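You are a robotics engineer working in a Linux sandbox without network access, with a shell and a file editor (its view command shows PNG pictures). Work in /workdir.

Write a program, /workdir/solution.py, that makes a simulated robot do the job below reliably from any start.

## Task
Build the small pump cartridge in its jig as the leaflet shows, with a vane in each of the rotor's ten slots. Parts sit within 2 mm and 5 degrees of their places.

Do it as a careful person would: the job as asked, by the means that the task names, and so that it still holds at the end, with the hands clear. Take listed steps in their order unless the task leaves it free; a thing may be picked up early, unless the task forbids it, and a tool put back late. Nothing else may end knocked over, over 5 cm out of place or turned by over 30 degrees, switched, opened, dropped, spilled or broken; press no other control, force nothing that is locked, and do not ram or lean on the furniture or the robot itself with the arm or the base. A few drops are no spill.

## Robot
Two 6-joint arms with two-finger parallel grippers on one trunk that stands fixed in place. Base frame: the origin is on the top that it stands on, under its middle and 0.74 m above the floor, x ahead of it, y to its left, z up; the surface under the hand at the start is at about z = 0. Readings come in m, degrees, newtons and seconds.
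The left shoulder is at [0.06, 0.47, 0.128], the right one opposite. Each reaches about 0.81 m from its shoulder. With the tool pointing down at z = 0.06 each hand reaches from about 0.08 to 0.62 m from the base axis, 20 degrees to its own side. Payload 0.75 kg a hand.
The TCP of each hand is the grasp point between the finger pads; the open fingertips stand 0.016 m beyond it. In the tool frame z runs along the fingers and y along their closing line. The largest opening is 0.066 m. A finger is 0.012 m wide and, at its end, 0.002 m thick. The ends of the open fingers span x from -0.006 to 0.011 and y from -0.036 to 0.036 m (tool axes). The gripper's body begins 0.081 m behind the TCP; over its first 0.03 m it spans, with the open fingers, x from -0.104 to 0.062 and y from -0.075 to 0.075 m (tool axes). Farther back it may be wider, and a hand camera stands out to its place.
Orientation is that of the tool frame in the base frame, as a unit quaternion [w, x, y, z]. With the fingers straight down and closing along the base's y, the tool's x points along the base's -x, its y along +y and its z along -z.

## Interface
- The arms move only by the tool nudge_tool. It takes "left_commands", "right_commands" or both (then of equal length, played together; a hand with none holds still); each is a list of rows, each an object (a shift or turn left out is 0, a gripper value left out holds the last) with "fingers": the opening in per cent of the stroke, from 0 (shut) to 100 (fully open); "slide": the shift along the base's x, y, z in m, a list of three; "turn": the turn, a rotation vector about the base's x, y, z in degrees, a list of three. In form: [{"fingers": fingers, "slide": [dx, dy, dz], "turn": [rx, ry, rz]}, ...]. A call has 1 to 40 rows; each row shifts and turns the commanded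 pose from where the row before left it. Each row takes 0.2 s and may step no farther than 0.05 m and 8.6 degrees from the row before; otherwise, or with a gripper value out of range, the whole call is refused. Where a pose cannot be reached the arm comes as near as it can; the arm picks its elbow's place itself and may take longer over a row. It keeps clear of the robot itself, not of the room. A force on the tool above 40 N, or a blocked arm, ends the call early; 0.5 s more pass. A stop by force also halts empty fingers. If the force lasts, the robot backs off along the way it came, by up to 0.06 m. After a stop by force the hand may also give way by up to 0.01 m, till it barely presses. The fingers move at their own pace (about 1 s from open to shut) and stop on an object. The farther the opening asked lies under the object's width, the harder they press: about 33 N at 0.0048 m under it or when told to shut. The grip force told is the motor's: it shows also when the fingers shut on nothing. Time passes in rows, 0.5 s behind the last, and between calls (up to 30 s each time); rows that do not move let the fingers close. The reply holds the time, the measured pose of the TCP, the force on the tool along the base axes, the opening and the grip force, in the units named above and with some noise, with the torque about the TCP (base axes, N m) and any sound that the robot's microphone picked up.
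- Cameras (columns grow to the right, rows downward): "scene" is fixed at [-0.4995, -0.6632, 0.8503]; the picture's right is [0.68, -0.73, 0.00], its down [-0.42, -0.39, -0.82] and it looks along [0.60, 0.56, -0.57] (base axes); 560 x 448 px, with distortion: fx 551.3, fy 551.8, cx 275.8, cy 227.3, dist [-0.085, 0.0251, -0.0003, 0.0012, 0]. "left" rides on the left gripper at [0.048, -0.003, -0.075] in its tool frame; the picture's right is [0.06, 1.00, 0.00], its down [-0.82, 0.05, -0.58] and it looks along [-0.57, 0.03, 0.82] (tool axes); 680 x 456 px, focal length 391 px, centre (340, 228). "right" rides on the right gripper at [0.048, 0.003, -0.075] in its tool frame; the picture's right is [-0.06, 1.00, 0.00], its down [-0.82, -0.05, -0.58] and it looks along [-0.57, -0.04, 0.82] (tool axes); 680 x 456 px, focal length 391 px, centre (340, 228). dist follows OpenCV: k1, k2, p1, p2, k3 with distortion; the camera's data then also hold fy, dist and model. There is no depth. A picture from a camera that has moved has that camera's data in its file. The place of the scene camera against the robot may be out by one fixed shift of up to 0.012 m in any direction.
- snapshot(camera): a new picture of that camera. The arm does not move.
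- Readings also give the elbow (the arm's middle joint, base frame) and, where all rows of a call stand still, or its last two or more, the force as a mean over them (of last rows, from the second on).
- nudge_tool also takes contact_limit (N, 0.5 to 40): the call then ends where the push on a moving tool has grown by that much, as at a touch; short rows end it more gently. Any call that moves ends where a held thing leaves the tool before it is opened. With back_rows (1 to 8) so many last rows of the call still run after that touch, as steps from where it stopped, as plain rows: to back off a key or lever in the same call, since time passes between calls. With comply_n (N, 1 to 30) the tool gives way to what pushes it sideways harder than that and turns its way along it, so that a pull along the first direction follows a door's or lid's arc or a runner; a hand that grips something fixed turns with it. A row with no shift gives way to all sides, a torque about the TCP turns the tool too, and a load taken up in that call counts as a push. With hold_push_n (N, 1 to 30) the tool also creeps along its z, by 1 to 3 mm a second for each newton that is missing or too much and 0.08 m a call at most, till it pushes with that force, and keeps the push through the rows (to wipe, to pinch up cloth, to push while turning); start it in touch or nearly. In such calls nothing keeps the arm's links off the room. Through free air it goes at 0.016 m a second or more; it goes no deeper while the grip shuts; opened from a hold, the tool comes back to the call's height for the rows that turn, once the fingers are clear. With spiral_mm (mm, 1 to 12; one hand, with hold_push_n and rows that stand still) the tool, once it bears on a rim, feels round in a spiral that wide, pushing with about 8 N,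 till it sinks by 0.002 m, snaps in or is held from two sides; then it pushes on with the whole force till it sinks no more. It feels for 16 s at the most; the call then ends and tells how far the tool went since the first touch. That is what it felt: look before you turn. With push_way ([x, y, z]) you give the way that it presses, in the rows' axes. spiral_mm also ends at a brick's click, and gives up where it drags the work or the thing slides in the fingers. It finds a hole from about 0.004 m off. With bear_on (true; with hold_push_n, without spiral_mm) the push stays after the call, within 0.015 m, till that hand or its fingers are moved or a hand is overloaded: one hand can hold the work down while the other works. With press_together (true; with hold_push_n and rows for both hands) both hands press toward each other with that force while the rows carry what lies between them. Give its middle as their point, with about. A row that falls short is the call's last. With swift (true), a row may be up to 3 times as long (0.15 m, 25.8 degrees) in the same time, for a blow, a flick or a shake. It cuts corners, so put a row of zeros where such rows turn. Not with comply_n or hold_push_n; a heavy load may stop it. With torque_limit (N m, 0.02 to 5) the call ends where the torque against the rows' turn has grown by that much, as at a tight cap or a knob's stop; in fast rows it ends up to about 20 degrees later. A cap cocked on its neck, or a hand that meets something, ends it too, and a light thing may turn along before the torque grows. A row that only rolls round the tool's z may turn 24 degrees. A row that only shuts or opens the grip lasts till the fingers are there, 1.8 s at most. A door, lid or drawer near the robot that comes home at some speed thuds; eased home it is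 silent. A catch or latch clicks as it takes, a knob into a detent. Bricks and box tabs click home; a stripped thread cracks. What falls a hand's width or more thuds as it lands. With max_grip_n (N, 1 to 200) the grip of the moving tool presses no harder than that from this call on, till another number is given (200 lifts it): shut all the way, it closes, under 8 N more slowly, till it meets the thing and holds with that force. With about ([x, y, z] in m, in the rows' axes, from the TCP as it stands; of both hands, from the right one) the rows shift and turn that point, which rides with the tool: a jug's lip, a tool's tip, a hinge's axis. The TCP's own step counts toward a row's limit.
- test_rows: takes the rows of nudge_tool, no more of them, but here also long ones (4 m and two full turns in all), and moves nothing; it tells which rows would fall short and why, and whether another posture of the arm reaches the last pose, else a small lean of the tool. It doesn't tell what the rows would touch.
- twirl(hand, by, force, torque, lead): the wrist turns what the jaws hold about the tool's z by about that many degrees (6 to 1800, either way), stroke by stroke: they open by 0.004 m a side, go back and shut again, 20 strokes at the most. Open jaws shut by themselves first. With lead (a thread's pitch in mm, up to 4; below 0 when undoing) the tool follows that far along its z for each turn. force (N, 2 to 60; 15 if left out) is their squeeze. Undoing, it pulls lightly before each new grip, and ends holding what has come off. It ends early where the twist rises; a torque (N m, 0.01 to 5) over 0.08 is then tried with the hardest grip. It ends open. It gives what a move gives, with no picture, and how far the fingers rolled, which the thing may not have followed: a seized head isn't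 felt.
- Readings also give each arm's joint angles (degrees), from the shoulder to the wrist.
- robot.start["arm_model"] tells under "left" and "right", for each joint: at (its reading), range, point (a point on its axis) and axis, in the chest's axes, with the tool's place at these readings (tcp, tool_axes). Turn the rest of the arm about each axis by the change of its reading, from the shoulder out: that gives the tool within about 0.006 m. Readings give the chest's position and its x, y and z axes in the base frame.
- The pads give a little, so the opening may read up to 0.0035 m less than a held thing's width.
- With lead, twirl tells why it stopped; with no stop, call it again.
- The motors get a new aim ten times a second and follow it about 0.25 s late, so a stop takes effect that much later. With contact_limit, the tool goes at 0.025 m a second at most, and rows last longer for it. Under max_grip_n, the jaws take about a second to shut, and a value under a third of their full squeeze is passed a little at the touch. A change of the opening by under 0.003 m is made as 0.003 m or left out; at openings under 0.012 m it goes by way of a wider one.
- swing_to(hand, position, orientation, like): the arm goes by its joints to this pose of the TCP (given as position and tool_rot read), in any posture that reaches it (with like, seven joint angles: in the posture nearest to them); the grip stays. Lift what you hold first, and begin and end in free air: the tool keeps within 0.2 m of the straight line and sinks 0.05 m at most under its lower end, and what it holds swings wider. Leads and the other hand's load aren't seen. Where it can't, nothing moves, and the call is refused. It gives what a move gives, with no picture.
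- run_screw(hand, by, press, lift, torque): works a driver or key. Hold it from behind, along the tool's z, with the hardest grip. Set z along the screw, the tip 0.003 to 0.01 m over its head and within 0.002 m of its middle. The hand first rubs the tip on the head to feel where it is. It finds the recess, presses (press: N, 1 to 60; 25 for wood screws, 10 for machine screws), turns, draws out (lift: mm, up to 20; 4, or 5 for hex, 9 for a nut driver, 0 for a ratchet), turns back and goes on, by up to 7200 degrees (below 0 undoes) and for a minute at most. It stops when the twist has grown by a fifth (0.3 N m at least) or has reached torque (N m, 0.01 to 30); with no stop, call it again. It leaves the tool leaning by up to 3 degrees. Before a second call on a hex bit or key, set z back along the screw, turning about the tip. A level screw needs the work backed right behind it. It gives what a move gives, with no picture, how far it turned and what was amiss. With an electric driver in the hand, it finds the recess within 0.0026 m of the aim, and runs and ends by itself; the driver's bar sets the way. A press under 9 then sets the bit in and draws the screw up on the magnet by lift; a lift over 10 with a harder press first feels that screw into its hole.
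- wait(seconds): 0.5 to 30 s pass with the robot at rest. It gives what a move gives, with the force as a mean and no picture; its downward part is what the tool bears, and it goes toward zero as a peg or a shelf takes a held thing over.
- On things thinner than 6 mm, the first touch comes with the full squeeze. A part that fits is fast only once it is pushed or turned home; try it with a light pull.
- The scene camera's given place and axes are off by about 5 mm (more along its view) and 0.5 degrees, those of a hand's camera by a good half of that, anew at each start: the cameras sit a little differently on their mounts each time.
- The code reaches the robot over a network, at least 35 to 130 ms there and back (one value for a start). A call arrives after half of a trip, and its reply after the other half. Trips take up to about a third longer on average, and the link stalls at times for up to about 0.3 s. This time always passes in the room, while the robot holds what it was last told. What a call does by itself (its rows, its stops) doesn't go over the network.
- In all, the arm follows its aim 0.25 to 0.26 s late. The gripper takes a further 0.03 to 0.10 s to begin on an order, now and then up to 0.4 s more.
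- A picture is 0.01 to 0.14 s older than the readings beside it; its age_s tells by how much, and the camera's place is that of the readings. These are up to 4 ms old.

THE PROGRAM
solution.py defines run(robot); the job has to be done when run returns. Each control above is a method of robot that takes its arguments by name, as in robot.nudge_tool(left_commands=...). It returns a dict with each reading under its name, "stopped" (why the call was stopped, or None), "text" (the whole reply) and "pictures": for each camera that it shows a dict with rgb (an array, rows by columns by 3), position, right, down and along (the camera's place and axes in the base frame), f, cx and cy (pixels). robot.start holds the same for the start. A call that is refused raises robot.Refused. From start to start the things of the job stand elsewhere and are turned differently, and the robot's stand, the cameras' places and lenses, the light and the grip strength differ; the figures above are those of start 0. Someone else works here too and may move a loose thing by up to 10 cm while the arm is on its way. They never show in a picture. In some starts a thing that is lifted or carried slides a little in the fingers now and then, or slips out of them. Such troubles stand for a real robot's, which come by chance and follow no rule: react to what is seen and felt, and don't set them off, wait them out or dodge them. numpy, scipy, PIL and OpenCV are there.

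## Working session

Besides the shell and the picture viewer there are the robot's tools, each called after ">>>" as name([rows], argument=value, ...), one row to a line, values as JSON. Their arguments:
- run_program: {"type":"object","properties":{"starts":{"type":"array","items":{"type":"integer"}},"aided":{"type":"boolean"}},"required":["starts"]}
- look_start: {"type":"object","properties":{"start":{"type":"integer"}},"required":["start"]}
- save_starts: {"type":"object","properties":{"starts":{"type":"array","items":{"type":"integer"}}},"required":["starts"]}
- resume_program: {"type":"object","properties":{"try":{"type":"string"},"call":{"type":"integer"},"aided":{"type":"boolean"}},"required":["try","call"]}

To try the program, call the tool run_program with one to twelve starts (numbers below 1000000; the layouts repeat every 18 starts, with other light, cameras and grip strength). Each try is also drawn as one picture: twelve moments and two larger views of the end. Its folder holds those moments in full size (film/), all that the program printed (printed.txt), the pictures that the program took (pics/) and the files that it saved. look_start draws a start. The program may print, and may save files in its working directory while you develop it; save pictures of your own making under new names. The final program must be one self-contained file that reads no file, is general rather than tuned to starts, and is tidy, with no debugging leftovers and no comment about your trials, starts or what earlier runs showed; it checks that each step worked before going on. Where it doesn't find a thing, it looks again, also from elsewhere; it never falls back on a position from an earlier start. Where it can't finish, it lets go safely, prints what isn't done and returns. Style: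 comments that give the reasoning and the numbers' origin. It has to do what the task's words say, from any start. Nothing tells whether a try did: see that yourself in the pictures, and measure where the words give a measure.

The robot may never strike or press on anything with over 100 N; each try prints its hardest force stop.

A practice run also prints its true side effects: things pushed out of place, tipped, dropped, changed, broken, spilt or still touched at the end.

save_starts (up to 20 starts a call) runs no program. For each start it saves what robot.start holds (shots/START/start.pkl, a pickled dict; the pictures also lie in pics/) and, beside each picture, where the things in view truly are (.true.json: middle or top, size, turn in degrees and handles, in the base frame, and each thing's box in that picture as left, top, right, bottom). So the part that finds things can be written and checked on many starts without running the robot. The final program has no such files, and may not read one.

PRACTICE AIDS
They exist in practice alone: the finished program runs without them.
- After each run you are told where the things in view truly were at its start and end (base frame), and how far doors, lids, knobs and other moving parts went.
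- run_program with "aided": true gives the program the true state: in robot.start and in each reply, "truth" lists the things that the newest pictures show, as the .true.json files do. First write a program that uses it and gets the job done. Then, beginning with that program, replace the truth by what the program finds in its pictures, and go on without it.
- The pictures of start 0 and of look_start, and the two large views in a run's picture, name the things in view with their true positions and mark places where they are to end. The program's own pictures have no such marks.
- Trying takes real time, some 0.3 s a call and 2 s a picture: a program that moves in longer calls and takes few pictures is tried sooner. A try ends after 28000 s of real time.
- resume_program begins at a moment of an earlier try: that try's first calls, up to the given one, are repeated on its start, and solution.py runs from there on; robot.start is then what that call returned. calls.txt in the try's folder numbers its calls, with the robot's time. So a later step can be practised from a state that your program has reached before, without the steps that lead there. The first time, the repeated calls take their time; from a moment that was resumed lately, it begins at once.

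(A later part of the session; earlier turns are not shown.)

```bash
cd /workdir; cat src/h_strays.py; cat src/e_bench.py; cat dev/harness.py dev/x7.py dev/t30.py dev/t29.py dev/sum.sh
```

```text
# ---------------------------------------------------------------- a vane that has fallen
# It lies flat and can only be taken by its edges. Taken near one end with the hand leaning far
# back, it hangs upright once the hand has tipped forward by a right angle; it is then stood in a
# pocket. Where there is no room for leaning, it is first taken from above and laid somewhere clear.

EDGE_OPENING = 20.0
ON_END = pose([BODY / 2, 0, VANE_THICKNESS / 2], rot([0, -90, 0]))   # EDGEWISE's frame in that of LYING
ROOMY = 40.0                               # up to this cost, the gripper passes everything by 5 mm or more
ON_ITS_BED = [10, 10, 0.1, 0.3, 0.1, 10]   # so small a thing tells its distance badly, so its height is taken as known


def edge_grasp(lean, along):
    """Has the pads' lowest corner that far along a lying vane, on what it lies on."""
    axes = pointing_down(0, lean)
    return pose([along, 0, 0] - axes @ (FINGERTIP + [5, 0, 0]), axes)


FLAT_GRASP = edge_grasp(-45, -10)


def both_ends(lying):
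    return lying, lying @ level((0, 0, 0), 180)


def is_solid(points, bodies):
    return np.any([shape.solid(apply(inv(T), points)) for shape, T in bodies], axis=0)


def is_vane(view, sighting, score):
    """The block's corners and pockets also fit a lying vane's outline, but they are deep blue."""
    if sighting.score < score or sighting.seen < 50:
        return False
    face = apply(sighting.pose, [[x, 0, VANE_THICKNESS] for x in range(-14, 15, 2)])
    colour = np.median(view.colours(view.project(face)[None])[0], axis=0)
    return colour.min() > 0.62 * colour.max()   # steel has over 0.8, the block under 0.5


class Assembler(VaneFitter):
    """Also picks up fallen vanes, and sees to it that every slot ends up filled."""

    def bodies(self):
        jig = self.places["jig"]
        return [(self.stack(), jig), (FOOT, jig), (BLOCK, self.places["block"]),
                *((VANE, self.in_pocket(number)) for number in self.stock)]

    def strays_in(self, view, point):
        """What looks like a lying vane, on the stack, the jig's foot, the block or the bench; the likeliest first."""
        jig, block, others = upright(self.places["jig"]), upright(self.places["block"]), self.bodies()
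        bench = level((*point[:2], jig[2, 3]), 0)
        beds = (raised(jig, STACK_TOP), 46), (raised(jig, JIG_TOP), 80), (raised(block, BLOCK_TOP), 80), (bench, 170)
        sightings = [view.fit(LYING, guess, ON_ITS_BED, others) for bed, radius in beds
                     for _, guess in view.search(LYING, bed, radius, np.arange(0, 180, 6), 4, 1.0)
                     if (bed is bench or is_solid(apply(guess, -2 * UP), others)) and has_room(LYING, guess, others)]
        return sorted((s for s in sightings if is_vane(view, s, FAIR)), key=lambda s: -s.score)

    def find_stray(self, points):
        """The pose of a vane that lies near one of the points, or None. So small an outline also fits
        on other things, so it has to show again in a close view from elsewhere."""
        for point in points:
            arm = min(self.arms, key=lambda arm: norm((point - arm.chain.shoulder)[:2]) - 150 * (arm is self.active))
            self.ready(arm)
            for view in self.views_of(arm, point, (220, 250)):
                for sighting in self.strays_in(view, point)[:2]:
                    print('STRAY?', P(sighting.pose), sighting.score)  #D
                    close = self.look_at(arm, sighting.pose[:3, 3], 160, [view])
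                    if close is not None:
                        sighting = close.find(LYING, upright(sighting.pose), 8, ON_ITS_BED, 8, self.bodies())
                        if is_vane(close, sighting, GOOD):
                            return upright(sighting.pose)
        return None

    def pick_up(self, arm, lying, grasp):
        """Takes a lying vane with the fingertips resting lightly beside it. Returns its pose in the tool frame."""
        def seen(view, near, radius):
            sighting = view.find(LYING, near, radius, ON_ITS_BED, 8, self.bodies(), count=3)
            if sighting.score < FAIR:
                raise Trouble("it is no longer where it was")
            return upright(sighting.pose)
        self.ready(arm)
        lying = seen(arm.look_from(backed(lying @ pose([-10, 0, 0]) @ grasp, HOVER), EDGE_OPENING), lying, 30)
        for tries_left in (2, 1, 0):
            arm.come_down(raised(lying @ grasp, 12), 1.5)
            touch_down(arm, lying @ grasp)
            # A leaning hand presses with up to 3 N for each mm; that is eased, or the fingers could not shut.
            arm.play([np.r_[UP * max(0, arm.force[2] - 14) / 3, 0, 0, 0]])
            # The fingertips now rest on its bed, which tells its true height.
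            lying = seen(arm.look(), raised(lying, (arm.pose - lying @ grasp)[2, 3]), 10)
            print('touched', twist_to(lying @ grasp, arm.pose), arm.force)  #D
            if norm((arm.pose - lying @ grasp)[:2, 3]) < 3 or not tries_left:
                break
            arm.lift(16)
        arm.take_hold(VANE_WIDTH)
        held = as_gripped(arm, grasp, lying)
        arm.lift(45)
        return held

    def move_clear(self, lying, stander):
        """Lays a vane where the arm that is to stand it up has room to lean, and returns that place."""
        def awkwardness(arm, end, grasp):
            tips = apply(end @ grasp, list(product((-3, 3, 10), (-14, -10, 10, 14), (8, 13))))
            return self.cost(arm, end @ grasp, EDGE_OPENING, ["jig", "block"]) + 20 * is_solid(tips, self.bodies()).sum()
        grasps = [edge_grasp(lean, along) for lean, along in product((0, -20), (-5, -14, 4))]
        arm, lying, grasp = min(product(self.arms, both_ends(lying), grasps), key=lambda way: awkwardness(*way))
        spots = [(cost + self.cost(arm, end @ grasp, EDGE_OPENING) + 0.02 * norm((end - lying)[:3, 3]), end)
                 for spot in starmap(level, product(CLEARINGS, range(0, 360, 45)))
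                 for cost in [self.cost(stander, spot @ FLAT_GRASP)] if cost < ROOMY / 2 for end in both_ends(spot)]
        cost, spot = min(spots, key=lambda pair: pair[0], default=(np.inf, None))
        if cost > ROOMY:
            raise Trouble("there is no clear place for it within reach")
        print('CLEAR', arm.side, P(spot), cost, awkwardness(arm, lying, grasp))  #D
        self.pick_up(arm, lying, grasp)
        self.set_down(arm, raised(spot, arm.jig[2, 3]) @ grasp, PUSH)
        arm.let_go(40)
        return spot[:3, 3]

    def tipped_cost(self, arm, number, side):
        """How awkward it is to stand a vane that is held by its edges in a pocket."""
        goal = self.in_pocket(number, side) @ inv(ON_END) @ FLAT_GRASP
        return self.cost(arm, goal, EDGE_OPENING, ["block"]) + arm.strain(raised(goal, 50))

    def rescue(self, lying):
        """Brings a lying vane back into the block. While no free pocket is within reach, it is only laid clear."""
        arm, number, side = min(product(self.arms, set(ALL_POCKETS) - self.stock, (-90, 90)),
                                key=lambda way: self.tipped_cost(*way))
        if self.tipped_cost(arm, number, side) > ROOMY:
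            self.move_clear(lying, self.active)
            return
        for _ in range(3):
            end = min(both_ends(lying), key=lambda end: self.cost(arm, end @ FLAT_GRASP, EDGE_OPENING))
            print('RESCUE', arm.side, P(end), self.cost(arm, end @ FLAT_GRASP, EDGE_OPENING), number, side, self.tipped_cost(arm, number, side))  #D
            if self.cost(arm, end @ FLAT_GRASP, EDGE_OPENING) < ROOMY:
                self.pocket(arm, EDGEWISE, self.pick_up(arm, end, FLAT_GRASP) @ ON_END, number, side)
                return
            lying = self.find_stray([self.move_clear(lying, arm)])
            if lying is None:
                break
        raise Trouble("it does not lie as it was laid")

    def gather(self, points):
        """Counts the pockets anew. If a vane is missing, looks for it round the points and takes
        it back. Returns False if it stays missing."""
        self.count_pockets(self.active)
        if len(self.stock) >= len(self.empty):
            return True
        lying = self.find_stray(points)
        if lying is not None:
            self.rescue(lying)
        return lying is not None

    def fill_slots(self):
        """Fits the vanes that stand in the block."""
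        station = self.choose_station()
        for _ in range(2):   # the arms see things a little apart, so the choice is made again with the arm's own view
            arm = station.arm
            self.ready(arm)
            self.count_pockets(arm)
            station = self.choose_station()
            print('STATION', station.arm.side, station[1:])  #D
            if station.arm is arm:
                break
        self.ready(station.arm)
        while self.empty and self.stock:
            if station.costs[list(self.stock)].min() > AWKWARD and self.relay(station):
                return
            self.fit_vane(station.arm, self.choose_move(station))

    def fit_vanes(self):
        """Goes on until all ten slots are seen to be filled."""
        everywhere = [np.array([x, y, 0.0]) for x, y in SURVEY["right"] + SURVEY["left"]]
        mishaps, counts = [], []
        while counts.count(len(self.empty)) < 8:   # so many rounds without headway
            counts.append(len(self.empty))
            with tolerating("The vanes"):
                if mishaps:
                    self.gather(mishaps)
                self.count_slots(self.active)
                print('EMPTY', len(self.empty))  #D
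                if not self.empty:
                    return
                if not self.stock and not self.gather(everywhere):
                    break
                self.fill_slots()
                mishaps = []
                continue
            mishaps = [self.active.pose[:3, 3] * [1, 1, 0]]
            with tolerating("The vanes"):
                if self.active.holding:
                    sink(self.active, self.active.pose[2, 3] - 20, PUSH)
                self.active.let_go(40)
        raise Trouble(f"{len(self.empty)} of the slots could not be filled")


# ---------------------------------------------------------------- keeping track of the bench

ROUGH = [20, 20, 10, 4, 4, 10]      # slack of a fit before the arm is calibrated
LEVEL = [20, 20, 5, 0.7, 0.7, 10]   # and after, for a thing that stands on the bench
GOOD = 0.55                         # true fits score 0.5 to 0.9; wrong ones that a wide search turns up, 0.5 at most
FAIR = 0.42                         # where a thing is expected and missing, the fit scores under 0.3
AWKWARD, FAR = 80.0, 300.0          # costs from which on a thing is hard to reach, and out of reach
STEEP, OBLIQUE = (10, -10, -28), (-10, -28)   # the tool's leans for looking, the best first
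# Spots to look at, likely ones first; a picture from 330 mm shows about 130 mm round each.
SURVEY = {"left": [(260, 120), (260, 300), (110, 160), (390, 150), (390, 320), (110, 340), (260, 470), (400, 470)],
          "right": [(240, -100), (380, -50), (130, -150), (140, 0), (260, -250), (390, -250), (110, -320)]}
# What the gripper has to keep clear of: half sizes of a box, the radius of a rim round it, its top.
BULK = {"jig": (0, 0, 46, PIN_TOP), "rotor": (0, 0, 31, BODY), "ring": (0, 0, 46, BODY),
        "cover": (0, 0, 46, BOSS_TOP), "block": (24, 62, 0, 38), "mast": (0, 0, 40, 500),
        "left base": (0, 0, 60, 180), "right base": (0, 0, 60, 180)}


class Bench:
    """Knows where things were last seen, and finds them again."""

    def __init__(self, robot):
        self.arms = [Arm(robot, "left"), Arm(robot, "right")]
        self.places = {f"{arm.side} base": at_height(pose(arm.chain.shoulder), 0) for arm in self.arms}
        self.places["mast"] = np.eye(4)
        self.active = None

    def park(self, arm):
        arm.play([])
        arm.travel(pose([250, 390 * arm.sign, 240], pointing_down(0)))

    def use(self, arm):
        """Sends the other arm out of the way."""
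        if self.active is not arm:
            self.park(next(other for other in self.arms if other is not arm))
            self.active = arm
            if arm.jig is not None:
                self.places["jig"] = arm.jig
            arm.play([])

    def gaps(self, points, ignoring):
        """For each thing, how near it is to the nearest of the points."""
        for name, place in self.places.items():
            if name not in ignoring:
                *half, rim, top = BULK[name]
                local = apply(inv(place), points)
                beside = np.linalg.norm(np.maximum(abs(local[:, :2]) - half, 0), axis=1) - rim
                yield np.maximum(beside, local[:, 2] - top).min()

    def crowding(self, goal, opening, ignoring=()):
        """A cost for how near the gripper comes to things: 0 from 15 mm on, 60 at a touch.
        The leaflet leans back at the far side of the bench, so reaching there costs too."""
        hull = apply(goal, gripper_hull(opening))
        return (sum(4 * max(0, 15 - gap) + 20 * max(0, -gap) for gap in self.gaps(hull, ignoring))
                + 4 * max(0, 15 - apply(goal, GRIPPER_BODY)[:, 2].min())
                + 0.5 * max(0, (hull[:, 0] - 0.5 * hull[:, 2]).max() - 370))

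    def cost(self, arm, goal, opening=STROKE, ignoring=()):
        """How awkward a pose is, for the joints and for want of room."""
        return arm.strain(goal) + self.crowding(goal, opening, ignoring)

    def look_at(self, arm, point, distance, earlier=(), leans=STEEP):
        """A view of a point from a convenient pose, as unlike the earlier views as may be; or None."""
        options = []
        for lean, yaw in product(leans, range(0, 360, 30)):
            T = arm.aimed_at(point, distance, yaw, lean)
            apart = [norm(twist_to(T, view.tool) * [1, 1, 1, 0.5, 0.5, 0.5]) for view in earlier]
            cost = self.cost(arm, T)
            if cost < 70:
                options.append((cost + 0.2 * abs(lean - leans[0]) - 0.3 * min(apart + [120]), T))
        if not options:
            return None
        self.use(arm)
        try:
            arm.travel(min(options, key=lambda option: option[0])[1], opening=STROKE)
        except Trouble:
            return None
        return arm.look()

    def views_of(self, arm, point, distances, leans=STEEP):
        """Views of a point, one after another as they are asked for, each from elsewhere."""
        views = []
        for distance in distances:
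            view = self.look_at(arm, point, distance, views, leans)
            if view is not None:
                views.append(view)
                yield view

    def spot(self, view, shape, near, radius, slack, cell):
        """Notes a thing's place if the view shows most of it, standing within radius of a point.
        Ring, cover and plate share their outline and holes, so it must also fit better than those."""
        sighting = view.find(shape, level((*near[:2], 0), 0), radius, slack, count=4, cell=cell)
        if sighting.score < GOOD or sighting.seen < 0.45 * len(shape.edges):
            return False
        if shape is RING or shape is COVER:
            for twin in (JIG, COVER if shape is RING else RING):
                if view.find(twin, at_height(upright(sighting.pose), 0), 50, slack, cell=cell).score > sighting.score:
                    return False
        self.places[shape.name] = sighting.pose if slack is LEVEL else upright(sighting.pose)
        return True

    def survey(self, shapes):
        """Looks over the bench, spot by spot, until all the shapes are found; then once more, from
        nearer and from other sides."""
        missing, earlier = list(shapes), []
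        arms = sorted(self.arms, key=lambda arm: arm is not (self.active or self.arms[0]))
        for distance in (330, 270):
            for arm in arms:
                for x, y in SURVEY[arm.side]:
                    view = self.look_at(arm, np.array([x, y, 20.0]), distance, earlier if distance < 300 else ())
                    if view is not None:
                        earlier.append(view)
                        missing = [shape for shape in missing if not self.spot(view, shape, (x, y), 220, ROUGH, 2.0)]
                    if not missing:
                        return
        raise Trouble("cannot find the " + ", ".join(shape.name for shape in missing))

    def locate(self, arm, shape, others=()):
        """Looks for a thing round its last place, as it may have been moved, or have fallen onto
        the others; then everywhere."""
        last = self.places[shape.name][:3, 3] * [1, 1, 0]
        for view in self.views_of(arm, last + UP * shape.faces[-1], (220, 300, 260)):
            if self.spot(view, shape, last, 130, LEVEL, 1.5):
                return
            if others:
                sighting = view.find_askew(shape, last, 110, range(0, 85, 14), others)
                print('askew', None if sighting.pose is None else P(sighting.pose), sighting.score, sighting.seen)  #D
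                if sighting.score > GOOD:
                    self.places[shape.name] = sighting.pose
                    return
        self.survey([shape])

    def calibrate(self, arm, shape):
        """Looks at the jig from several sides to find the arm's joint offsets."""
        records = []
        for view in self.views_of(arm, apply(self.places["jig"], UP * shape.faces[-1]), (230, 200, 190, 200, 160)):
            sighting = best_of(shape, [view.find(shape, raised(upright(self.places["jig"]), height), 60, ROUGH, 12,
                                                 count=2, cell=1.5, reaches=reaches)
                                       for height, reaches in ((0, NARROW), (-6, WIDE), (6, WIDE))])
            if sighting.score > FAIR:
                records.append((arm.reading, arm.angles, inv(view.tool) @ sighting.pose))
                self.places["jig"] = arm.calibrate_joints(records)
        if len(records) < 3:
            raise Trouble(f"the {arm.side} camera does not show the jig well")
        arm.jig = self.places["jig"]

# ---- DEV HARNESS (not in the final program)
import pickle, time, traceback
np.set_printoptions(linewidth=200, suppress=True, precision=2)
import builtins
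_LOG = open('log.txt', 'a', buffering=1)
def print(*a, file=None, **k): builtins.print(*a, file=file or _LOG, **k)
DEV = dict(n=0, calls=0, verbose=1)
_look = Arm.look
def _dev_look(self):
    v = _look(self); DEV['n'] += 1; v.n = DEV['n']; v.side = self.side
    pickle.dump(dict(jpg=cv2.imencode('.png', v.rgb.astype(np.uint8))[1], f=v.focal, tool=v.tool, mount=self.mount, opening=self.opening, side=self.side,
                     reading=self.reading, angles=self.angles, t=self.reply['time_s']), open('v%03d.pkl' % v.n, 'wb'))
    return v
Arm.look = _dev_look
FITS = []
def P(T): return '(%.1f %.1f %.1f y%.1f t%.1f)' % (*T[:3, 3], yaw_of(T), tilt_of(T))
def PT(T): return '(%.1f %.1f %.1f)' % tuple(T[:3, 3])
_depth = [0]
def _wrap(name):
    orig = getattr(View, name)
    def f(self, shape, *a, **k):
        _depth[0] += 1
        try: s = orig(self, shape, *a, **k)
        finally: _depth[0] -= 1
        if not _depth[0]:
            n = getattr(self, 'n', 0); others = k.get('others', a[2] if name == 'fit' and len(a) > 2 else a[4] if name == 'find' and len(a) > 4 else ()); FITS.append((n, shape.name, s.pose, s.score, self.outline(shape, s.pose, others)[1].astype(np.float32)))
            pickle.dump(FITS, open('fits.pkl', 'wb'))
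            if DEV['verbose']: print(' v%d %s %s %s sc %.2f n%d' % (n, name, shape.name, P(s.pose), s.score, s.seen))
        return s
    setattr(View, name, f)
_wrap('fit'); _wrap('find')
_note = Arm.note
MOVES = []
def _dev_note(self, reply):
    _note(self, reply); DEV['calls'] += 1
    with open('moves.txt', 'a') as f:
        print('%d t%.1f %s %s F%s w%.1f g%.0f %s' % (DEV['calls'], reply['time_s'], self.side[0], PT(self.pose), np.round(self.force), self.opening, reply[self.side + '_grip_force'], DEV.pop('sent', '')), file=f)
    extra = {k: v for k, v in reply.items() if 'sound' in k or 'heard' in k}
    if self.stopped or extra: print(' !! t%.1f' % reply['time_s'], self.side, self.stopped, extra, PT(self.pose))
Arm.note = _dev_note
_play = Arm.play
def _dev_play(self, twists, opening=None, rest=1):
    options=''
    DEV['sent'] = 'sent %d %s %s %s' % (len(twists), np.round(np.sum(twists, 0), 1) if len(twists) else '', '' if opening is None else 'op%.1f' % opening, options or '')
    return _play(self, twists, opening, rest)
Arm.play = _dev_play
def save_state(b, name):
    d = dict(places=b.places, built={k: v[1] for k, v in b.built.items()}, stock=b.stock, empty=b.empty, active=b.active.side,
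             arms=[dict(offsets=a.offsets, mount=a.mount, lead=a.lead, jig=a.jig, mount_known=a.mount_known) for a in b.arms])
    pickle.dump(d, open(name + '.pkl', 'wb')); print('STATE', name, 'time', b.active.reply['time_s'])
def load_state(b, path):
    d = pickle.load(open(path, 'rb')); S = {s.name: s for s in (ROTOR, FILLED_RING, COVER)}
    b.places, b.stock, b.empty = d["places"], d["stock"], d["empty"]; b.built = {k: (S[k], v) for k, v in d['built'].items()}
    for a, s in zip(b.arms, d['arms']):
        a.__dict__.update(s)
        if a.side == d['active']: b.active = a
def fix_start(robot, s):
    st = pickle.load(open('/workdir/shots/%d/start.pkl' % s, 'rb'))
    for k in st: robot.start.setdefault(k, st[k])
    robot.start['pictures'] = st['pictures']
# ---- injected drops
import random
DROP = dict(rate=None, left=0, rng=random.Random(), tag='')
_play2 = Arm.play
def truth(robot, word):
    for cam in ('scene',):
        for t in robot.snapshot(camera=cam).get('truth', []):
            if word in t['name'] and (word != 'vane' or t['name'] == 'small vane' and (t['tilt'] > 8 or not 0.019 < t['centre'][2] < 0.023 and abs(t['centre'][2] - .049) > .002)):
                print('TRUTH', t['name'], np.array(t['centre']) * 1000, 'yaw', t['yaw'], 'tilt', t['tilt'])
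def _drop_play(self, twists, opening=None, rest=1):
    if self.holding and opening is None and DROP['left'] > 0 and len(twists):
        t = DROP['rng'].expovariate(DROP['rate']) / 0.2
        if t < len(twists) + 5:
            n = min(int(t), len(twists)); DROP['left'] -= 1; w = self.opening
            _play2(self, list(twists[:n]), None, 0) if n else None
            print('DROP', DROP['tag'], PT(self.pose), 'jig', PT(self.jig))
            _play2(self, [], max(w + 4, 12.5), 3); p = self.reading
            if w > 11: _play2(self, [np.r_[0, 0, 6, 0, 0, 0]] * 3, None, 1)
            truth(self.robot, DROP['tag'])
            raise Slip('it slipped out of the fingers')
    return _play2(self, twists, opening, rest)
Arm.play = _drop_play

_bi,_fv,_sv=Assembler.build_in,Assembler.fit_vanes,Assembler.survey
def _build_in(self,name):
    DEV['b']=self;_bi(self,name)
    if name=='ring': self.active.play([]);save_state(self,'ringed')
    if name=='cover': self.active.play([]);save_state(self,'covered')
def _fit_vanes(self): _fv(self);self.active.play([]);save_state(self,'vaned')
def _survey(self,shapes):
    DEV['b']=self;DEV['verbose']=0;_sv(self,shapes);DEV['verbose']=1;print({k:P(v) for k,v in self.places.items() if 'base' not in k})
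Assembler.build_in,Assembler.fit_vanes,Assembler.survey=_build_in,_fit_vanes,_survey
_run=run
def run(robot):
    try: _run(robot);print('DONE time',DEV['b'].active.reply['time_s'],time.process_time())
    except Exception: print(traceback.format_exc())
"""final vane radii by bearing from the station"""
from t29 import *
for d in sorted(sum((glob.glob('/workdir/runs/%s'%r) for r in sys.argv[1:]),[])):
    run=d.split('/')[-1];L=open(d+'/log.txt').read().split('\n')
    if 'EMPTY 0' not in L: continue
    AF=pickle.load(open(d+'/fits.pkl','rb'))
    i=L.index('EMPTY 0');ns=sorted({int(m[1]) for l in L[:i] for m in [re.match(r' v(\d+) fit rotor',l)] if m})[-2:]
    V=[l for l in L if l.startswith('VANE')];slots=[float(re.search(r'slot=(?:np.float64\()?(-?[\d.]+)',l)[1]) for l in V]
    slots=list(dict.fromkeys(slots[::-1]))
    rs=[]
    for n in ns:
        v=view(run,n);R=max([f for f in AF if f[0]==n and f[1]=='rotor'],key=lambda f:f[3])[2]
        rs.append([radius(v,R,s) or np.nan for s in slots])
    st=[l for l in L if l.startswith('STATION')][0]
    T=np.array([[float(x) for x in re.findall(r'-?\d+\.?\d*',l)] for a,l in zip(L,L[1:]) if l.startswith('turned') and a.startswith('  sink') and L[L.index(a)-1].startswith('turned')][:9])
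    print(run[-3:],st[8:22].ljust(15),' '.join('%.1f'%x for x in np.nanmin(rs,0)),' lean %d'%np.median([int(re.search(r'lean=(-?\d+)',l)[1]) for l in V]),np.round(T.mean(0),1) if len(T) else '')
"""vane radii over time"""
from lib import *
import re,glob
def radius(v,R,slot):
    r=np.arange(18,38,.1)
    P_=apply(R@level((0,0,0),slot),[[[x,y,34] for x in r] for y in (-.7,0,.7)])
    if not v.unhidden(P_[1,::10][2:-3],[(PLATE,R@pose(-UP*32))]).all(): return None
    b=v.colours(v.project(P_)).mean((0,2))
    g=np.gradient(b)
    c=np.arange(25,30.5,.1)
    sc=np.interp(c-4.7,r,g)-np.interp(c+4.7,r,g)
    return c[sc.argmax()]
if __name__=='__main__':
  for d in sorted(sum((glob.glob('/workdir/runs/%s'%r) for r in sys.argv[1:]),[])):
    run=d.split('/')[-1];L=open(d+'/log.txt').read().split('\n');print(run)
    AF=pickle.load(open(d+'/fits.pkl','rb'))
    filled=[];cur=None;n=None;done=set()
    for l in L:
        if l.startswith('VANE'): cur=float(re.search(r'slot=(?:np.float64\()?(-?[\d.]+)',l)[1]);info=l[l.index('lean'):].replace('np.float64','')[:8]
        if l.startswith('turned'): last=l
        m=re.match(r' v(\d+) fit rotor',l)
        if m: n=int(m[1])
        if l.startswith('   slot') and n not in done and (cur is not None or len(filled)==10):
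            done.add(n)
            if cur is not None: filled.append(cur)
            v=view(run,n);R=max([f for f in AF if f[0]==n and f[1]=='rotor'],key=lambda f:f[3])[2];J=[f for f in AF if f[0]==n and f[1]=='jig'][-1][2]
            rs=[radius(v,R,s) for s in filled]
            print('%3d'%n,'%4d'%wrap(filled[-1]+yaw_of(inv(J)@R)),' '.join('  - ' if r is None else '%.1f'%r for r in rs).ljust(50),(info+last[6:]) if cur is not None else '')
            cur=None
#!/bin/sh
for d in /workdir/runs/$1_start*; do echo "== $(basename $d) $(grep -c '!!' $d/log.txt) stops, $(grep -c '^VANE' $d/log.txt) picks, $(grep -c '  entry' $d/log.txt) entries"; grep -h 'left the tool\|^DROP\|^TRUTH\|EMPTY\|^Not done\|^SQUARE\|^RESCUE\|^CLEAR\|^The \|^A vane\|DONE\|Trouble\|Slip\|Error\|Stopped\|STATION' $d/log.txt | grep -v 'raise ' | cut -c1-150 | uniq -c | cut -c6-; done
```

```bash
cd /workdir/dev; python3 t30.py '041_*' '042_*' 2>&1 | tail -30; grep -n 'SLOT_FOOT\|VANE_WIDTH\|VANE_THICK\|def cam_radius' -A1 ../src/b_shapes.py | head -50
```

```text
120 right (-100, 1  25.6 26.2 27.4 26.9 26.7 27.1 27.0 26.5 25.8 26.8  lean -41 [ -0.2  -0.5  -0.7   1.3  -0.2  -0.2  -6.6 -15.8   2.4]
121 right (-90, 1,  26.0 28.7 26.9 26.4 26.4 26.5 26.0 25.6 25.7 26.4  lean -22 [ -0.6   0.3  -0.1   1.7  -0.3  -0.2  -5.6 -12.   -0.1]
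122 right (-90, 1,  25.9 26.0 26.2 26.3 25.8 25.5 25.1 25.3 25.7 26.0  lean -22 [ -0.6   0.5  -1.1   1.9   0.4  -0.2  -4.6 -13.1  -0. ]
123 right (-90, 1,  25.8 26.7 26.3 26.4 26.6 26.8 26.1 26.1 25.9 26.6  lean -18 [ -1.2   1.   -1.2   2.7   1.1  -0.2  -6.  -11.8  -0.5]
124 right (-90, 1,  27.2 26.6 26.4 26.5 27.0 27.4 26.4 26.6 26.8 27.2  lean -37 [ 1.9 -0.2  2.1  2.1 -2.7 -0.4 -1.2 -9.5  1.1]
125 right (-90, -1  25.7 27.5 26.6 26.4 27.0 28.3 27.8 26.5 26.6 27.7  lean -15 [  0.6  -0.7   3.7  -2.2  -1.2  -0.   -6.1 -16.1  -2.6]
126 right (-90, 1,  26.1 26.0 26.7 26.2 26.7 27.2 26.7 26.6 26.7 26.4  lean -22 [-0.7 -0.  -0.9  1.8  0.6 -0.3 -3.8 -7.9  0.4]
127 right (-90, 1,  25.8 27.5 25.9 26.4 26.2 26.5 26.6 26.5 26.5 26.9  lean -25 [  0.1  -1.1  -0.    0.   -1.1  -0.3  -4.9 -11.3   0.3]
128 left (90, -1,   25.7 25.9 26.3 26.3 27.2 28.2 27.5 26.5 26.7 27.4  lean -15 [-0.4 -0.3 -1.2 -0.7  0.8  0.2 -4.9  7.5 -0. ]
129 left (90, -1,   26.3 26.1 26.7 26.4 27.4 28.8 28.1 26.5 26.6 27.0  lean -25 [-0.3 -0.4 -2.5 -1.   0.9  0.4 -4.7  8.   0.3]
130 right (-90, -1  26.3 27.1 27.1 26.7 27.5 28.0 27.6 26.2 26.3 27.3  lean -15 [ -0.1  -1.4   3.2  -2.4   0.6   0.2  -3.8 -10.9  -1.9]
131 right (-110, 1  25.9 26.4 26.7 26.2 27.5 25.2 25.3 26.2 26.6 26.8  lean -34 [ -0.3   0.7  -0.9   2.3   0.2  -0.2  -6.6 -17.2   0.2]
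132 right (-90, 1,  26.2 28.0 26.4 26.1 26.7 26.9 26.6 26.6 26.2 26.5  lean -22 [-0.5  0.2 -0.7  1.8 -0.2 -0.3 -4.3 -8.9  0.8]
133 right (-100, 1  25.9 26.3 26.8 26.4 28.3 25.8 28.6 26.5 27.0 26.5  lean -47 [ 1.3  0.2 -1.9  1.1 -0.2 -0.3 -3.3 -6.8  0.9]
134 right (-90, 1,  26.6 26.5 26.1 26.4 26.8 26.8 27.2 26.7 26.8 26.8  lean -22 [ 0.6 -0.8  1.1  1.1 -2.5 -0.4 -3.2 -9.8  0.2]
135 right (-110, 1  26.5 25.7 27.7 26.6 27.9 26.2 26.3 26.2 26.4 26.6  lean -34 [  1.1  -0.5  -0.1   0.1  -0.8  -0.1  -6.2 -14.2   0.9]
136 right (-90, 1,  28.9 27.0 26.7 26.3 26.5 26.5 26.7 26.7 26.7 26.8  lean -22 [ 0.3 -1.1 -2.8 -1.5  0.9 -0.1 -5.3 -9.2 -0.1]
137 left (120, 1,   29.0 27.4 26.1 26.5 26.3 27.3 28.3 27.6 26.3 26.9  lean -8 [ 1.   1.2  1.9  1.6 -3.3 -0.  -7.8 10.8  0.3]
138 right (-100, 1  26.5 26.2 26.0 26.1 28.0 25.4 25.8 26.7 27.3 26.9  lean -41 [  1.2  -0.3   0.3   1.2  -0.7  -0.3  -4.8 -11.4   1.4]
139 right (-90, 1,  26.6 25.9 26.7 26.5 26.8 27.1 26.3 26.4 25.9 26.4  lean -22 [ -0.7   0.3  -0.7   1.6  -0.3  -0.3  -6.3 -12.3   0. ]
140 right (-90, 1,  26.1 26.3 26.8 26.1 25.7 25.5 25.7 26.6 27.2 26.2  lean -22 [ -1.    0.6  -1.2   2.    0.5  -0.3  -5.3 -14.6  -0.1]
141 right (-90, 1,  25.7 27.3 26.4 26.4 26.9 26.1 26.1 25.9 26.1 26.3  lean -18 [ -1.6   0.5  -0.7   2.4   1.   -0.3  -6.4 -13.4  -0.6]
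142 right (-90, 1,  26.4 26.2 26.5 26.7 26.3 26.6 27.2 26.4 26.2 27.1  lean -34 [  0.6  -0.8   1.9   1.8  -2.5  -0.4  -2.7 -14.1   1.3]
143 right (-90, -1  25.9 26.7 26.5 26.5 27.2 28.4 27.8 26.5 26.5 27.5  lean -15 [  1.3  -0.9   5.3  -2.5  -1.5   0.2  -5.3 -13.3  -2.4]
15:SLOT_FOOT = 20.7                  # radius at which a slot begins
16-RING_RADIUS = 46.0
--
19:VANE_WIDTH, VANE_THICKNESS = 9.6, 2.8
20-BLOCK_TOP = 16.0
--
35:def cam_radius(angle):
36-    return 1 / norm(polar(1, angle)[:2] / RING_BORE)
--
110:              line([SLOT_FOOT, 1.4, BODY], [SLOT_FOOT, -1.4, BODY], spacing=0.9),
111:              line([SLOT_FOOT + 0.7, -half, BODY], [30, -half, BODY], spacing=1.2),
112:              line([30, half, BODY], [SLOT_FOOT + 0.7, half, BODY], spacing=1.2)]
113-    edges = np.vstack([arc(9.5, BODY), repeated(sector, np.arange(10) * SLOT_PITCH)])
--
169:    x, y, top = BODY / 2, VANE_WIDTH / 2 - 0.2, VANE_THICKNESS
170-    ends = [line([x, 0.6 - y, z], [x, y - 0.6, z], spacing=0.4) for z in (0, top)]
--
204:VANE, EDGEWISE = vane_shape(VANE_WIDTH, VANE_THICKNESS), vane_shape(VANE_THICKNESS, VANE_WIDTH)
205-LYING = lying_shape()
```

```bash
cd /workdir; cat src/b_shapes.py
```

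```text
# ---------------------------------------------------------------- what the things look like
# All sizes were measured in close pictures from many sides. Each thing has its origin in
# the middle of its underside; x runs through the dowel pins (or their holes, or a slot).

JIG_TOP = 14.0
PLATE_TOP = 32.0
SHAFT_TOP = 73.0
PIN_TOP = 75.0
PIN_X = 38.8
BODY = 34.0                       # height of the rotor, the ring and the vanes
STACK_TOP = PLATE_TOP + BODY
ROTOR_RADIUS = 31.0
SLOT_PITCH = 36.0
SLOT_FOOT = 20.7                  # radius at which a slot begins
RING_RADIUS = 46.0
RING_BORE = (31.7, 34.5)          # half axes of the cam
BOSS_RADIUS, BOSS_TOP = 18.3, 28.0
VANE_WIDTH, VANE_THICKNESS = 9.6, 2.8
BLOCK_TOP = 16.0
POCKETS = [np.array([x, y, 4.0]) for x in (-19.0, 19.0) for y in (-60.0, -30.0, 0.0, 30.0, 60.0)]
BOLT_HOLES = [polar(40.0, angle)[:2] for angle in (48, 132, 228, 312)]
PIN_HOLES = [(-PIN_X, 0.0), (PIN_X, 0.0)]
FINGERTIP = np.array([3.5, 0.0, 15.3])   # middle of the pads' end, in the tool frame

# edges: rows of (point, tangent, dark), where dark is 1 if the left side is the darker one,
#     -1 if the right side is, and 0 if that depends on the light
# posts: upright cylinders (x, y, radius, from z, to z), whose outline depends on the viewer
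# solid: tells which points lie inside, so that hidden edges are left out
# faces: heights of the edges that are seen from anywhere above, used in searching
# period: the turn after which the thing looks the same
Shape = namedtuple("Shape", "name edges posts solid faces period")


def cam_radius(angle):
    return 1 / norm(polar(1, angle)[:2] / RING_BORE)


def arc(radius, z, centre=(0, 0), span=(0, 360), dark=0, spacing=2.0):
    """Edge samples on a level circle or ellipse, anticlockwise."""
    a, b = np.broadcast_to(radius, 2)
    count = max(3, int(np.radians(span[1] - span[0]) * a / spacing))
    t = np.radians(span[0] + (span[1] - span[0]) * (np.arange(count) + 0.5) / count)
    points = np.c_[centre[0] + a * np.cos(t), centre[1] + b * np.sin(t), np.full(count, z)]
    return np.c_[points, unit(np.c_[-a * np.sin(t), b * np.cos(t), 0 * t]), np.full(count, dark)]


def line(start, end, dark=0, spacing=2.0):
    start, way = np.array(start, float), np.subtract(end, start)
    count = max(2, int(norm(way) / spacing))
    points = start + np.outer((np.arange(count) + 0.5) / count, way)
    return np.c_[points, np.tile(unit(way), (count, 1)), np.full(count, dark)]


def rectangle(half_x, half_y, z, corner, dark=0, spacing=2.0):
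    """The four sides of a level rectangle without its corners, anticlockwise."""
    sides = [line([half_x, corner - half_y, z], [half_x, half_y - corner, z], dark, spacing),
             line([half_x - corner, half_y, z], [corner - half_x, half_y, z], dark, spacing)]
    return repeated(sides, (0, 180))


def moved(edges, T):
    return np.c_[apply(T, edges[:, :3]), edges[:, 3:6] @ T[:3, :3].T, edges[:, 6]]


def repeated(pieces, angles):
    return np.vstack([moved(np.vstack(pieces), level((0, 0, 0), angle)) for angle in angles])


def in_post(points, radius, top, centre=(0, 0), bottom=-1.0):
    """Solids are kept 0.3 mm small, so that they do not hide their own edges."""
    x, y, z = np.moveaxis(points, -1, 0)
    return (np.hypot(x - centre[0], y - centre[1]) < radius - 0.3) & (z > bottom) & (z < top - 0.3)


def in_box(points, half_x, half_y, top):
    x, y, z = np.moveaxis(points, -1, 0)
    return (abs(x) < half_x - 0.3) & (abs(y) < half_y - 0.3) & (z > 0.3) & (z < top - 0.3)


def plate_shape():
    port = [arc(34.3, PLATE_TOP, span=(25, 65), dark=1), arc(31.3, PLATE_TOP, span=(25, 65), dark=-1),
            arc(1.5, PLATE_TOP, polar(32.8, 64.9), (95, 215), dark=1),
            arc(1.5, PLATE_TOP, polar(32.8, 25.1), (235, 355), dark=1)]
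    edges = [arc(45.66, PLATE_TOP, spacing=3), arc(6.24, SHAFT_TOP), repeated(port, (0, 90, 180, 270))]
    edges += [arc(2.08, PLATE_TOP, hole, dark=1, spacing=1.3) for hole in BOLT_HOLES]
    edges += [arc(1.6, PIN_TOP, pin, spacing=1.2) for pin in PIN_HOLES]
    posts = [(0, 0, 8.64, PLATE_TOP + 3, SHAFT_TOP - 3)]
    posts += [(x, y, 2.41, PLATE_TOP + 3, PIN_TOP - 2) for x, y in PIN_HOLES]

    def solid(p):
        return (in_post(p, RING_RADIUS - 0.3, PLATE_TOP) | in_post(p, 8.4, SHAFT_TOP - 1)
                | in_post(abs(p), 2.2, PIN_TOP - 1, PIN_HOLES[1]))
    return Shape("plate", np.vstack(edges), posts, solid, (PLATE_TOP,), 180)


def foot_shape():
    return Shape("foot", rectangle(51.7, 64.7, JIG_TOP, corner=12), [], lambda p: in_box(p, 51.7, 64.7, JIG_TOP),
                 (JIG_TOP,), 180)


def jig_shape():
    """The plate with the jig's foot. The plate can turn in it, so this is only for finding it."""
    return PLATE._replace(name="jig", edges=np.vstack([PLATE.edges, FOOT.edges[::2]]), faces=(JIG_TOP, PLATE_TOP))


def rotor_shape():
    half = 1.9
    sector = [arc(30.65, BODY, span=(5, 31)), arc(ROTOR_RADIUS, 0, span=(5, 31), spacing=4),
              line([SLOT_FOOT, 1.4, BODY], [SLOT_FOOT, -1.4, BODY], spacing=0.9),
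              line([SLOT_FOOT + 0.7, -half, BODY], [30, -half, BODY], spacing=1.2),
              line([30, half, BODY], [SLOT_FOOT + 0.7, half, BODY], spacing=1.2)]
    edges = np.vstack([arc(9.5, BODY), repeated(sector, np.arange(10) * SLOT_PITCH)])
    return Shape("rotor", edges, [(0, 0, ROTOR_RADIUS, 2, BODY - 2)],
                 lambda p: in_post(p, ROTOR_RADIUS - 0.3, BODY), (BODY,), SLOT_PITCH)


def ring_shape():
    edges = [arc(45.6, BODY, spacing=3), arc(RING_RADIUS, 0, spacing=5),
             arc((32.4, 35.15), BODY, spacing=3), arc(RING_BORE, 0, spacing=5)]
    edges += [arc(2.8, BODY, hole, dark=1, spacing=1.2) for hole in BOLT_HOLES + PIN_HOLES]

    def solid(p):
        in_bore = np.hypot(p[..., 0] / RING_BORE[0], p[..., 1] / RING_BORE[1]) < 1.02
        return in_post(p, RING_RADIUS - 0.3, BODY) & ~in_bore
    return Shape("ring", np.vstack(edges), [(0, 0, RING_RADIUS, 2, BODY - 2)], solid, (BODY,), 180)


def filled_ring_shape():
    """The ring round the rotor: the gap between them is nearly black, and hides the bore's wall."""
    edges = [arc(45.6, BODY, spacing=3), arc(RING_RADIUS, 0, spacing=5), arc((31.9, 34.7), BODY - 0.5, dark=1)]
    edges += [arc(2.4, BODY - 0.4, hole, dark=1, spacing=1.2) for hole in BOLT_HOLES]
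    edges += [arc(2.8, BODY, hole, spacing=1.2) for hole in PIN_HOLES]
    return RING._replace(edges=np.vstack(edges), solid=lambda p: in_post(p, RING_RADIUS - 0.3, BODY - 0.8))


def cover_shape():
    top, notch_x, notch_y = 12.0, 13.8, 34.7
    half = [arc(45.7, top, span=(-70, 70), spacing=3), arc(RING_RADIUS, 0, span=(-70, 70), spacing=5),
            line([-12, notch_y, top], [12, notch_y, top])]
    half += [line([x, notch_y + 0.5, top], [x, 43, top], spacing=1.4) for x in (-notch_x, notch_x)]
    edges = [repeated(half, (0, 180)), arc(BOSS_RADIUS - 0.3, BOSS_TOP, spacing=3),
             arc(BOSS_RADIUS, top, spacing=4), arc(11.0, BOSS_TOP, spacing=3), arc(9.0, BOSS_TOP, spacing=3)]
    edges += [arc(2.8, top, hole, dark=1, spacing=1.2) for hole in BOLT_HOLES + PIN_HOLES]

    def solid(p):
        in_notch = (abs(p[..., 0]) < notch_x + 0.3) & (abs(p[..., 1]) > notch_y - 0.3)
        return in_post(p, RING_RADIUS - 0.3, top) & ~in_notch | in_post(p, BOSS_RADIUS - 0.3, BOSS_TOP)
    return Shape("cover", np.vstack(edges), [(0, 0, BOSS_RADIUS, top + 1, BOSS_TOP - 1)], solid,
                 (top, BOSS_TOP), 180)


def block_shape():
    mouth = rectangle(5.75, 2.5, BLOCK_TOP, corner=0.6)
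    edges = [rectangle(36, 77, BLOCK_TOP, corner=7, spacing=3), rectangle(36, 77, 0, corner=7, dark=1, spacing=4)]
    edges += [moved(mouth, pose([x, y, 0])) for x, y, _ in POCKETS]
    return Shape("block", np.vstack(edges), [], lambda p: in_box(p, 36, 77, BLOCK_TOP), (BLOCK_TOP,), 180)


def vane_shape(length, width):
    x, y = length / 2, width / 2
    edges = [rectangle(x, y, z, corner=0.4, spacing=0.6) for z in (0, BODY)]
    edges += [line([i, j, 1], [i, j, BODY - 1], spacing=1.5) for i in (-x, x) for j in (-y, y)]
    return Shape("vane", np.vstack(edges), [], lambda p: in_box(p, x, y, BODY), (BODY,), 180)


def lying_shape():
    """A vane on its face. Its ends get as many samples as its sides, or any two long edges would pass for it."""
    x, y, top = BODY / 2, VANE_WIDTH / 2 - 0.2, VANE_THICKNESS
    ends = [line([x, 0.6 - y, z], [x, y - 0.6, z], spacing=0.4) for z in (0, top)]
    sides = [line([x - 0.6, y, z], [0.6 - x, y, z], spacing=1.5) for z in (0, top)]
    return Shape("vane", repeated(ends + sides, (0, 180)), [], lambda p: in_box(p, x, y, top), (top,), 180)


def combined(bodies):
    """One shape for upright bodies (shape, pose) that sit on each other, the uppermost last."""
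    edges = np.vstack([moved(shape.edges, T) for shape, T in bodies])
    posts = [(*apply(T, [x, y, 0])[:2], radius, low + T[2, 3], high + T[2, 3])
             for shape, T in bodies for x, y, radius, low, high in shape.posts]
    top, seat = bodies[-1]
    return Shape("jig", edges, posts, lambda p: np.any([shape.solid(apply(inv(T), p)) for shape, T in bodies], 0),
                 tuple(z + seat[2, 3] for z in top.faces), 180)


def finger_corners(opening, side):
    """Corners of a finger's outline as its own camera sees it, in the tool frame."""
    corners = np.array([[-17.93, 4.56, -30.0], [-1.52, 0, 15.3], [8.48, 0, 15.3], [8.48, 1.55, 15.3],
                        [14.39, 15.33, -15.0]])
    return (corners + [0, opening / 2, 0]) * [1, side, 1]


def finger_shape(opening):
    edges = []
    for side in (-1, 1):
        corners = finger_corners(opening, side)
        for a, b, spacing in zip(corners, corners[1:], (1.6, 0.6, 0.5, 1.2)):
            edges.append(line(a + 0.12 * (b - a), b - 0.12 * (b - a), dark=-side, spacing=spacing))
    return Shape("fingers", np.vstack(edges), [], lambda p: np.zeros(p.shape[:-1], bool), (), 360)


PLATE, FOOT, ROTOR, RING, COVER = plate_shape(), foot_shape(), rotor_shape(), ring_shape(), cover_shape()
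JIG, FILLED_RING, BLOCK = jig_shape(), filled_ring_shape(), block_shape()
# The fingers close along a vane's y: on its faces, or, where it has to be picked up, on its edges.
VANE, EDGEWISE = vane_shape(VANE_WIDTH, VANE_THICKNESS), vane_shape(VANE_THICKNESS, VANE_WIDTH)
LYING = lying_shape()
```

View /workdir/start0/pics/000_scene.png

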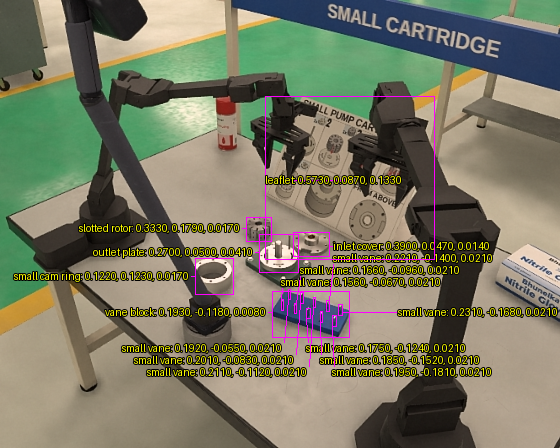

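```bash
cd /workdir; grep -h '^turned\|^VANE' runs/042_start136/log.txt | cut -c1-170 | tail -30; grep -h '^turned\|^VANE' runs/042_start132/log.txt | cut -c1-170 | tail -9
```

```text
turned [ 0.48 -2.9  -2.8  -2.02  1.04 -0.48] [-2.2 -5.3  2.3]
VANE Move(cost=np.float64(15.599513428665457), number=4, side=180, lean=-22, slot=np.float64(216.0), facing=180, turn=np.float64(32.860730757220495)) 273
turned [-0.63  1.15 -4.45 -1.23  0.99 -0.3 ] [-5.9 -7.7  0.2]
turned [-0.05 -0.21 -4.67 -1.15  1.09  0.26] [-6.  -9.2  0. ]
VANE Move(cost=np.float64(13.049459785815873), number=8, side=180, lean=-22, slot=np.float64(180.0), facing=180, turn=np.float64(36.50314854485089)) 269
turned [ 0.68 -0.28 -2.44 -1.2   0.65 -0.57] [-5.7 -8.2  0.4]
turned [ 0.6  -0.79 -2.34 -1.34  0.76 -0.17] [-5.5 -9.3 -1. ]
VANE Move(cost=np.float64(13.120636008132099), number=3, side=180, lean=-22, slot=np.float64(144.0), facing=180, turn=np.float64(36.5135826709639)) 269
turned [ 0.23  0.08 -2.86 -1.31  0.73 -0.33] [-5.3 -8.6  0. ]
turned [ 0.19 -0.12 -2.89 -1.28  0.78  0.03] [-6.  -8.8 -1. ]
VANE Move(cost=np.float64(14.946480763340388), number=7, side=180, lean=-22, slot=np.float64(108.0), facing=180, turn=np.float64(38.43663826762361)) 268
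turned [ 0.9   0.21 -2.45 -1.68  0.86  0.13] [-6.  -8.9 -1.5]
turned [ 0.73 -1.41 -2.03 -1.61  0.93 -0.43] [-6.  -9.3 -0.8]
VANE Move(cost=np.float64(13.802559546322389), number=2, side=180, lean=-22, slot=np.float64(72.0), facing=180, turn=np.float64(35.73746241026029)) -90
turned [ 0.07 -0.13 -0.98 -1.88  0.57 -0.19] [-5.8 -8.5 -1. ]
turned [ 1.   -1.05 -1.73 -1.56  0.63  0.04] [ -5.6 -11.2   0.7]
VANE Move(cost=np.float64(14.293652564336648), number=1, side=180, lean=-22, slot=np.float64(36.0), facing=180, turn=np.float64(35.733450881891144)) -90
turned [ 0.23 -0.59 -3.02 -1.94  0.63  0.06] [-5.2 -8.  -0.6]
turned [-0.14 -1.56 -3.21 -1.47  1.25 -0.59] [ -5.4 -10.   -0.4]
VANE Move(cost=np.float64(14.765500169083401), number=6, side=180, lean=-22, slot=np.float64(0.0), facing=180, turn=np.float64(35.38590435461202)) -89
turned [ 0.22  0.24 -2.57 -1.15  0.79  0.04] [-6.3 -7.1 -2.4]
turned [ 0.6  -0.81 -2.56 -1.13  0.8  -0.06] [-5.1 -9.7 -0.7]
VANE Move(cost=np.float64(15.261026264813676), number=0, side=180, lean=-22, slot=np.float64(324.0), facing=180, turn=np.float64(37.194974219072265)) 269
turned [-0.52  0.1  -3.31 -1.55  1.   -0.25] [-6.  -8.4 -0.6]
turned [-0.32 -1.08 -3.41 -1.69  1.11  0.14] [ -5.8 -10.4   0. ]
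VANE Move(cost=np.float64(17.21941245430635), number=5, side=180, lean=-22, slot=np.float64(288.0), facing=180, turn=np.float64(0.0)) 269
turned [-1.37  0.46 -2.11  0.3   0.12 -0.05] [-3.5 -5.8 -0.5]
turned [-1.33  0.23 -3.55  0.36  0.29 -0.27] [-2.3 -6.1 -0.8]
turned [ 0.99  0.65 -0.13  0.43 -0.64 -1.05] [ 4.6 -9.6  0.9]
turned [ 0.95  0.61 -0.18  0.43 -0.61 -0.27] [  4.8 -11.2   2.7]
VANE Move(cost=np.float64(16.80010129710386), number=6, side=180, lean=-22, slot=np.float64(36.0), facing=180, turn=np.float64(36.120569819262954)) -90
turned [-1.91  1.07 -0.14  1.58 -0.25 -0.  ] [ -6.7 -10.4  -1. ]
turned [-0.86  0.09 -0.52  1.72 -0.19 -0.24] [ -6.8 -13.   -0.6]
VANE Move(cost=np.float64(17.787793533000446), number=5, side=180, lean=-22, slot=np.float64(0.0), facing=180, turn=np.float64(36.30965219577672)) -90
turned [-0.75  1.28 -1.79  1.74 -0.31 -0.07] [ -7.1 -10.8  -0.2]
turned [-0.07  0.51 -1.99  1.93 -0.26 -0.56] [-3.9 -8.3  0.4]
VANE Move(cost=np.float64(23.584697351172366), number=0, side=180, lean=-28, slot=np.float64(324.0), facing=180, turn=np.float64(0.0)) 268
turned [-1.95 -0.45 -2.93  0.25  0.06  0.29] [-3.9 -7.6 -0.9]
turned [-0.   -0.61 -3.15  0.28  0.39  0.03] [ -4.4 -10.6   3.1]
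```

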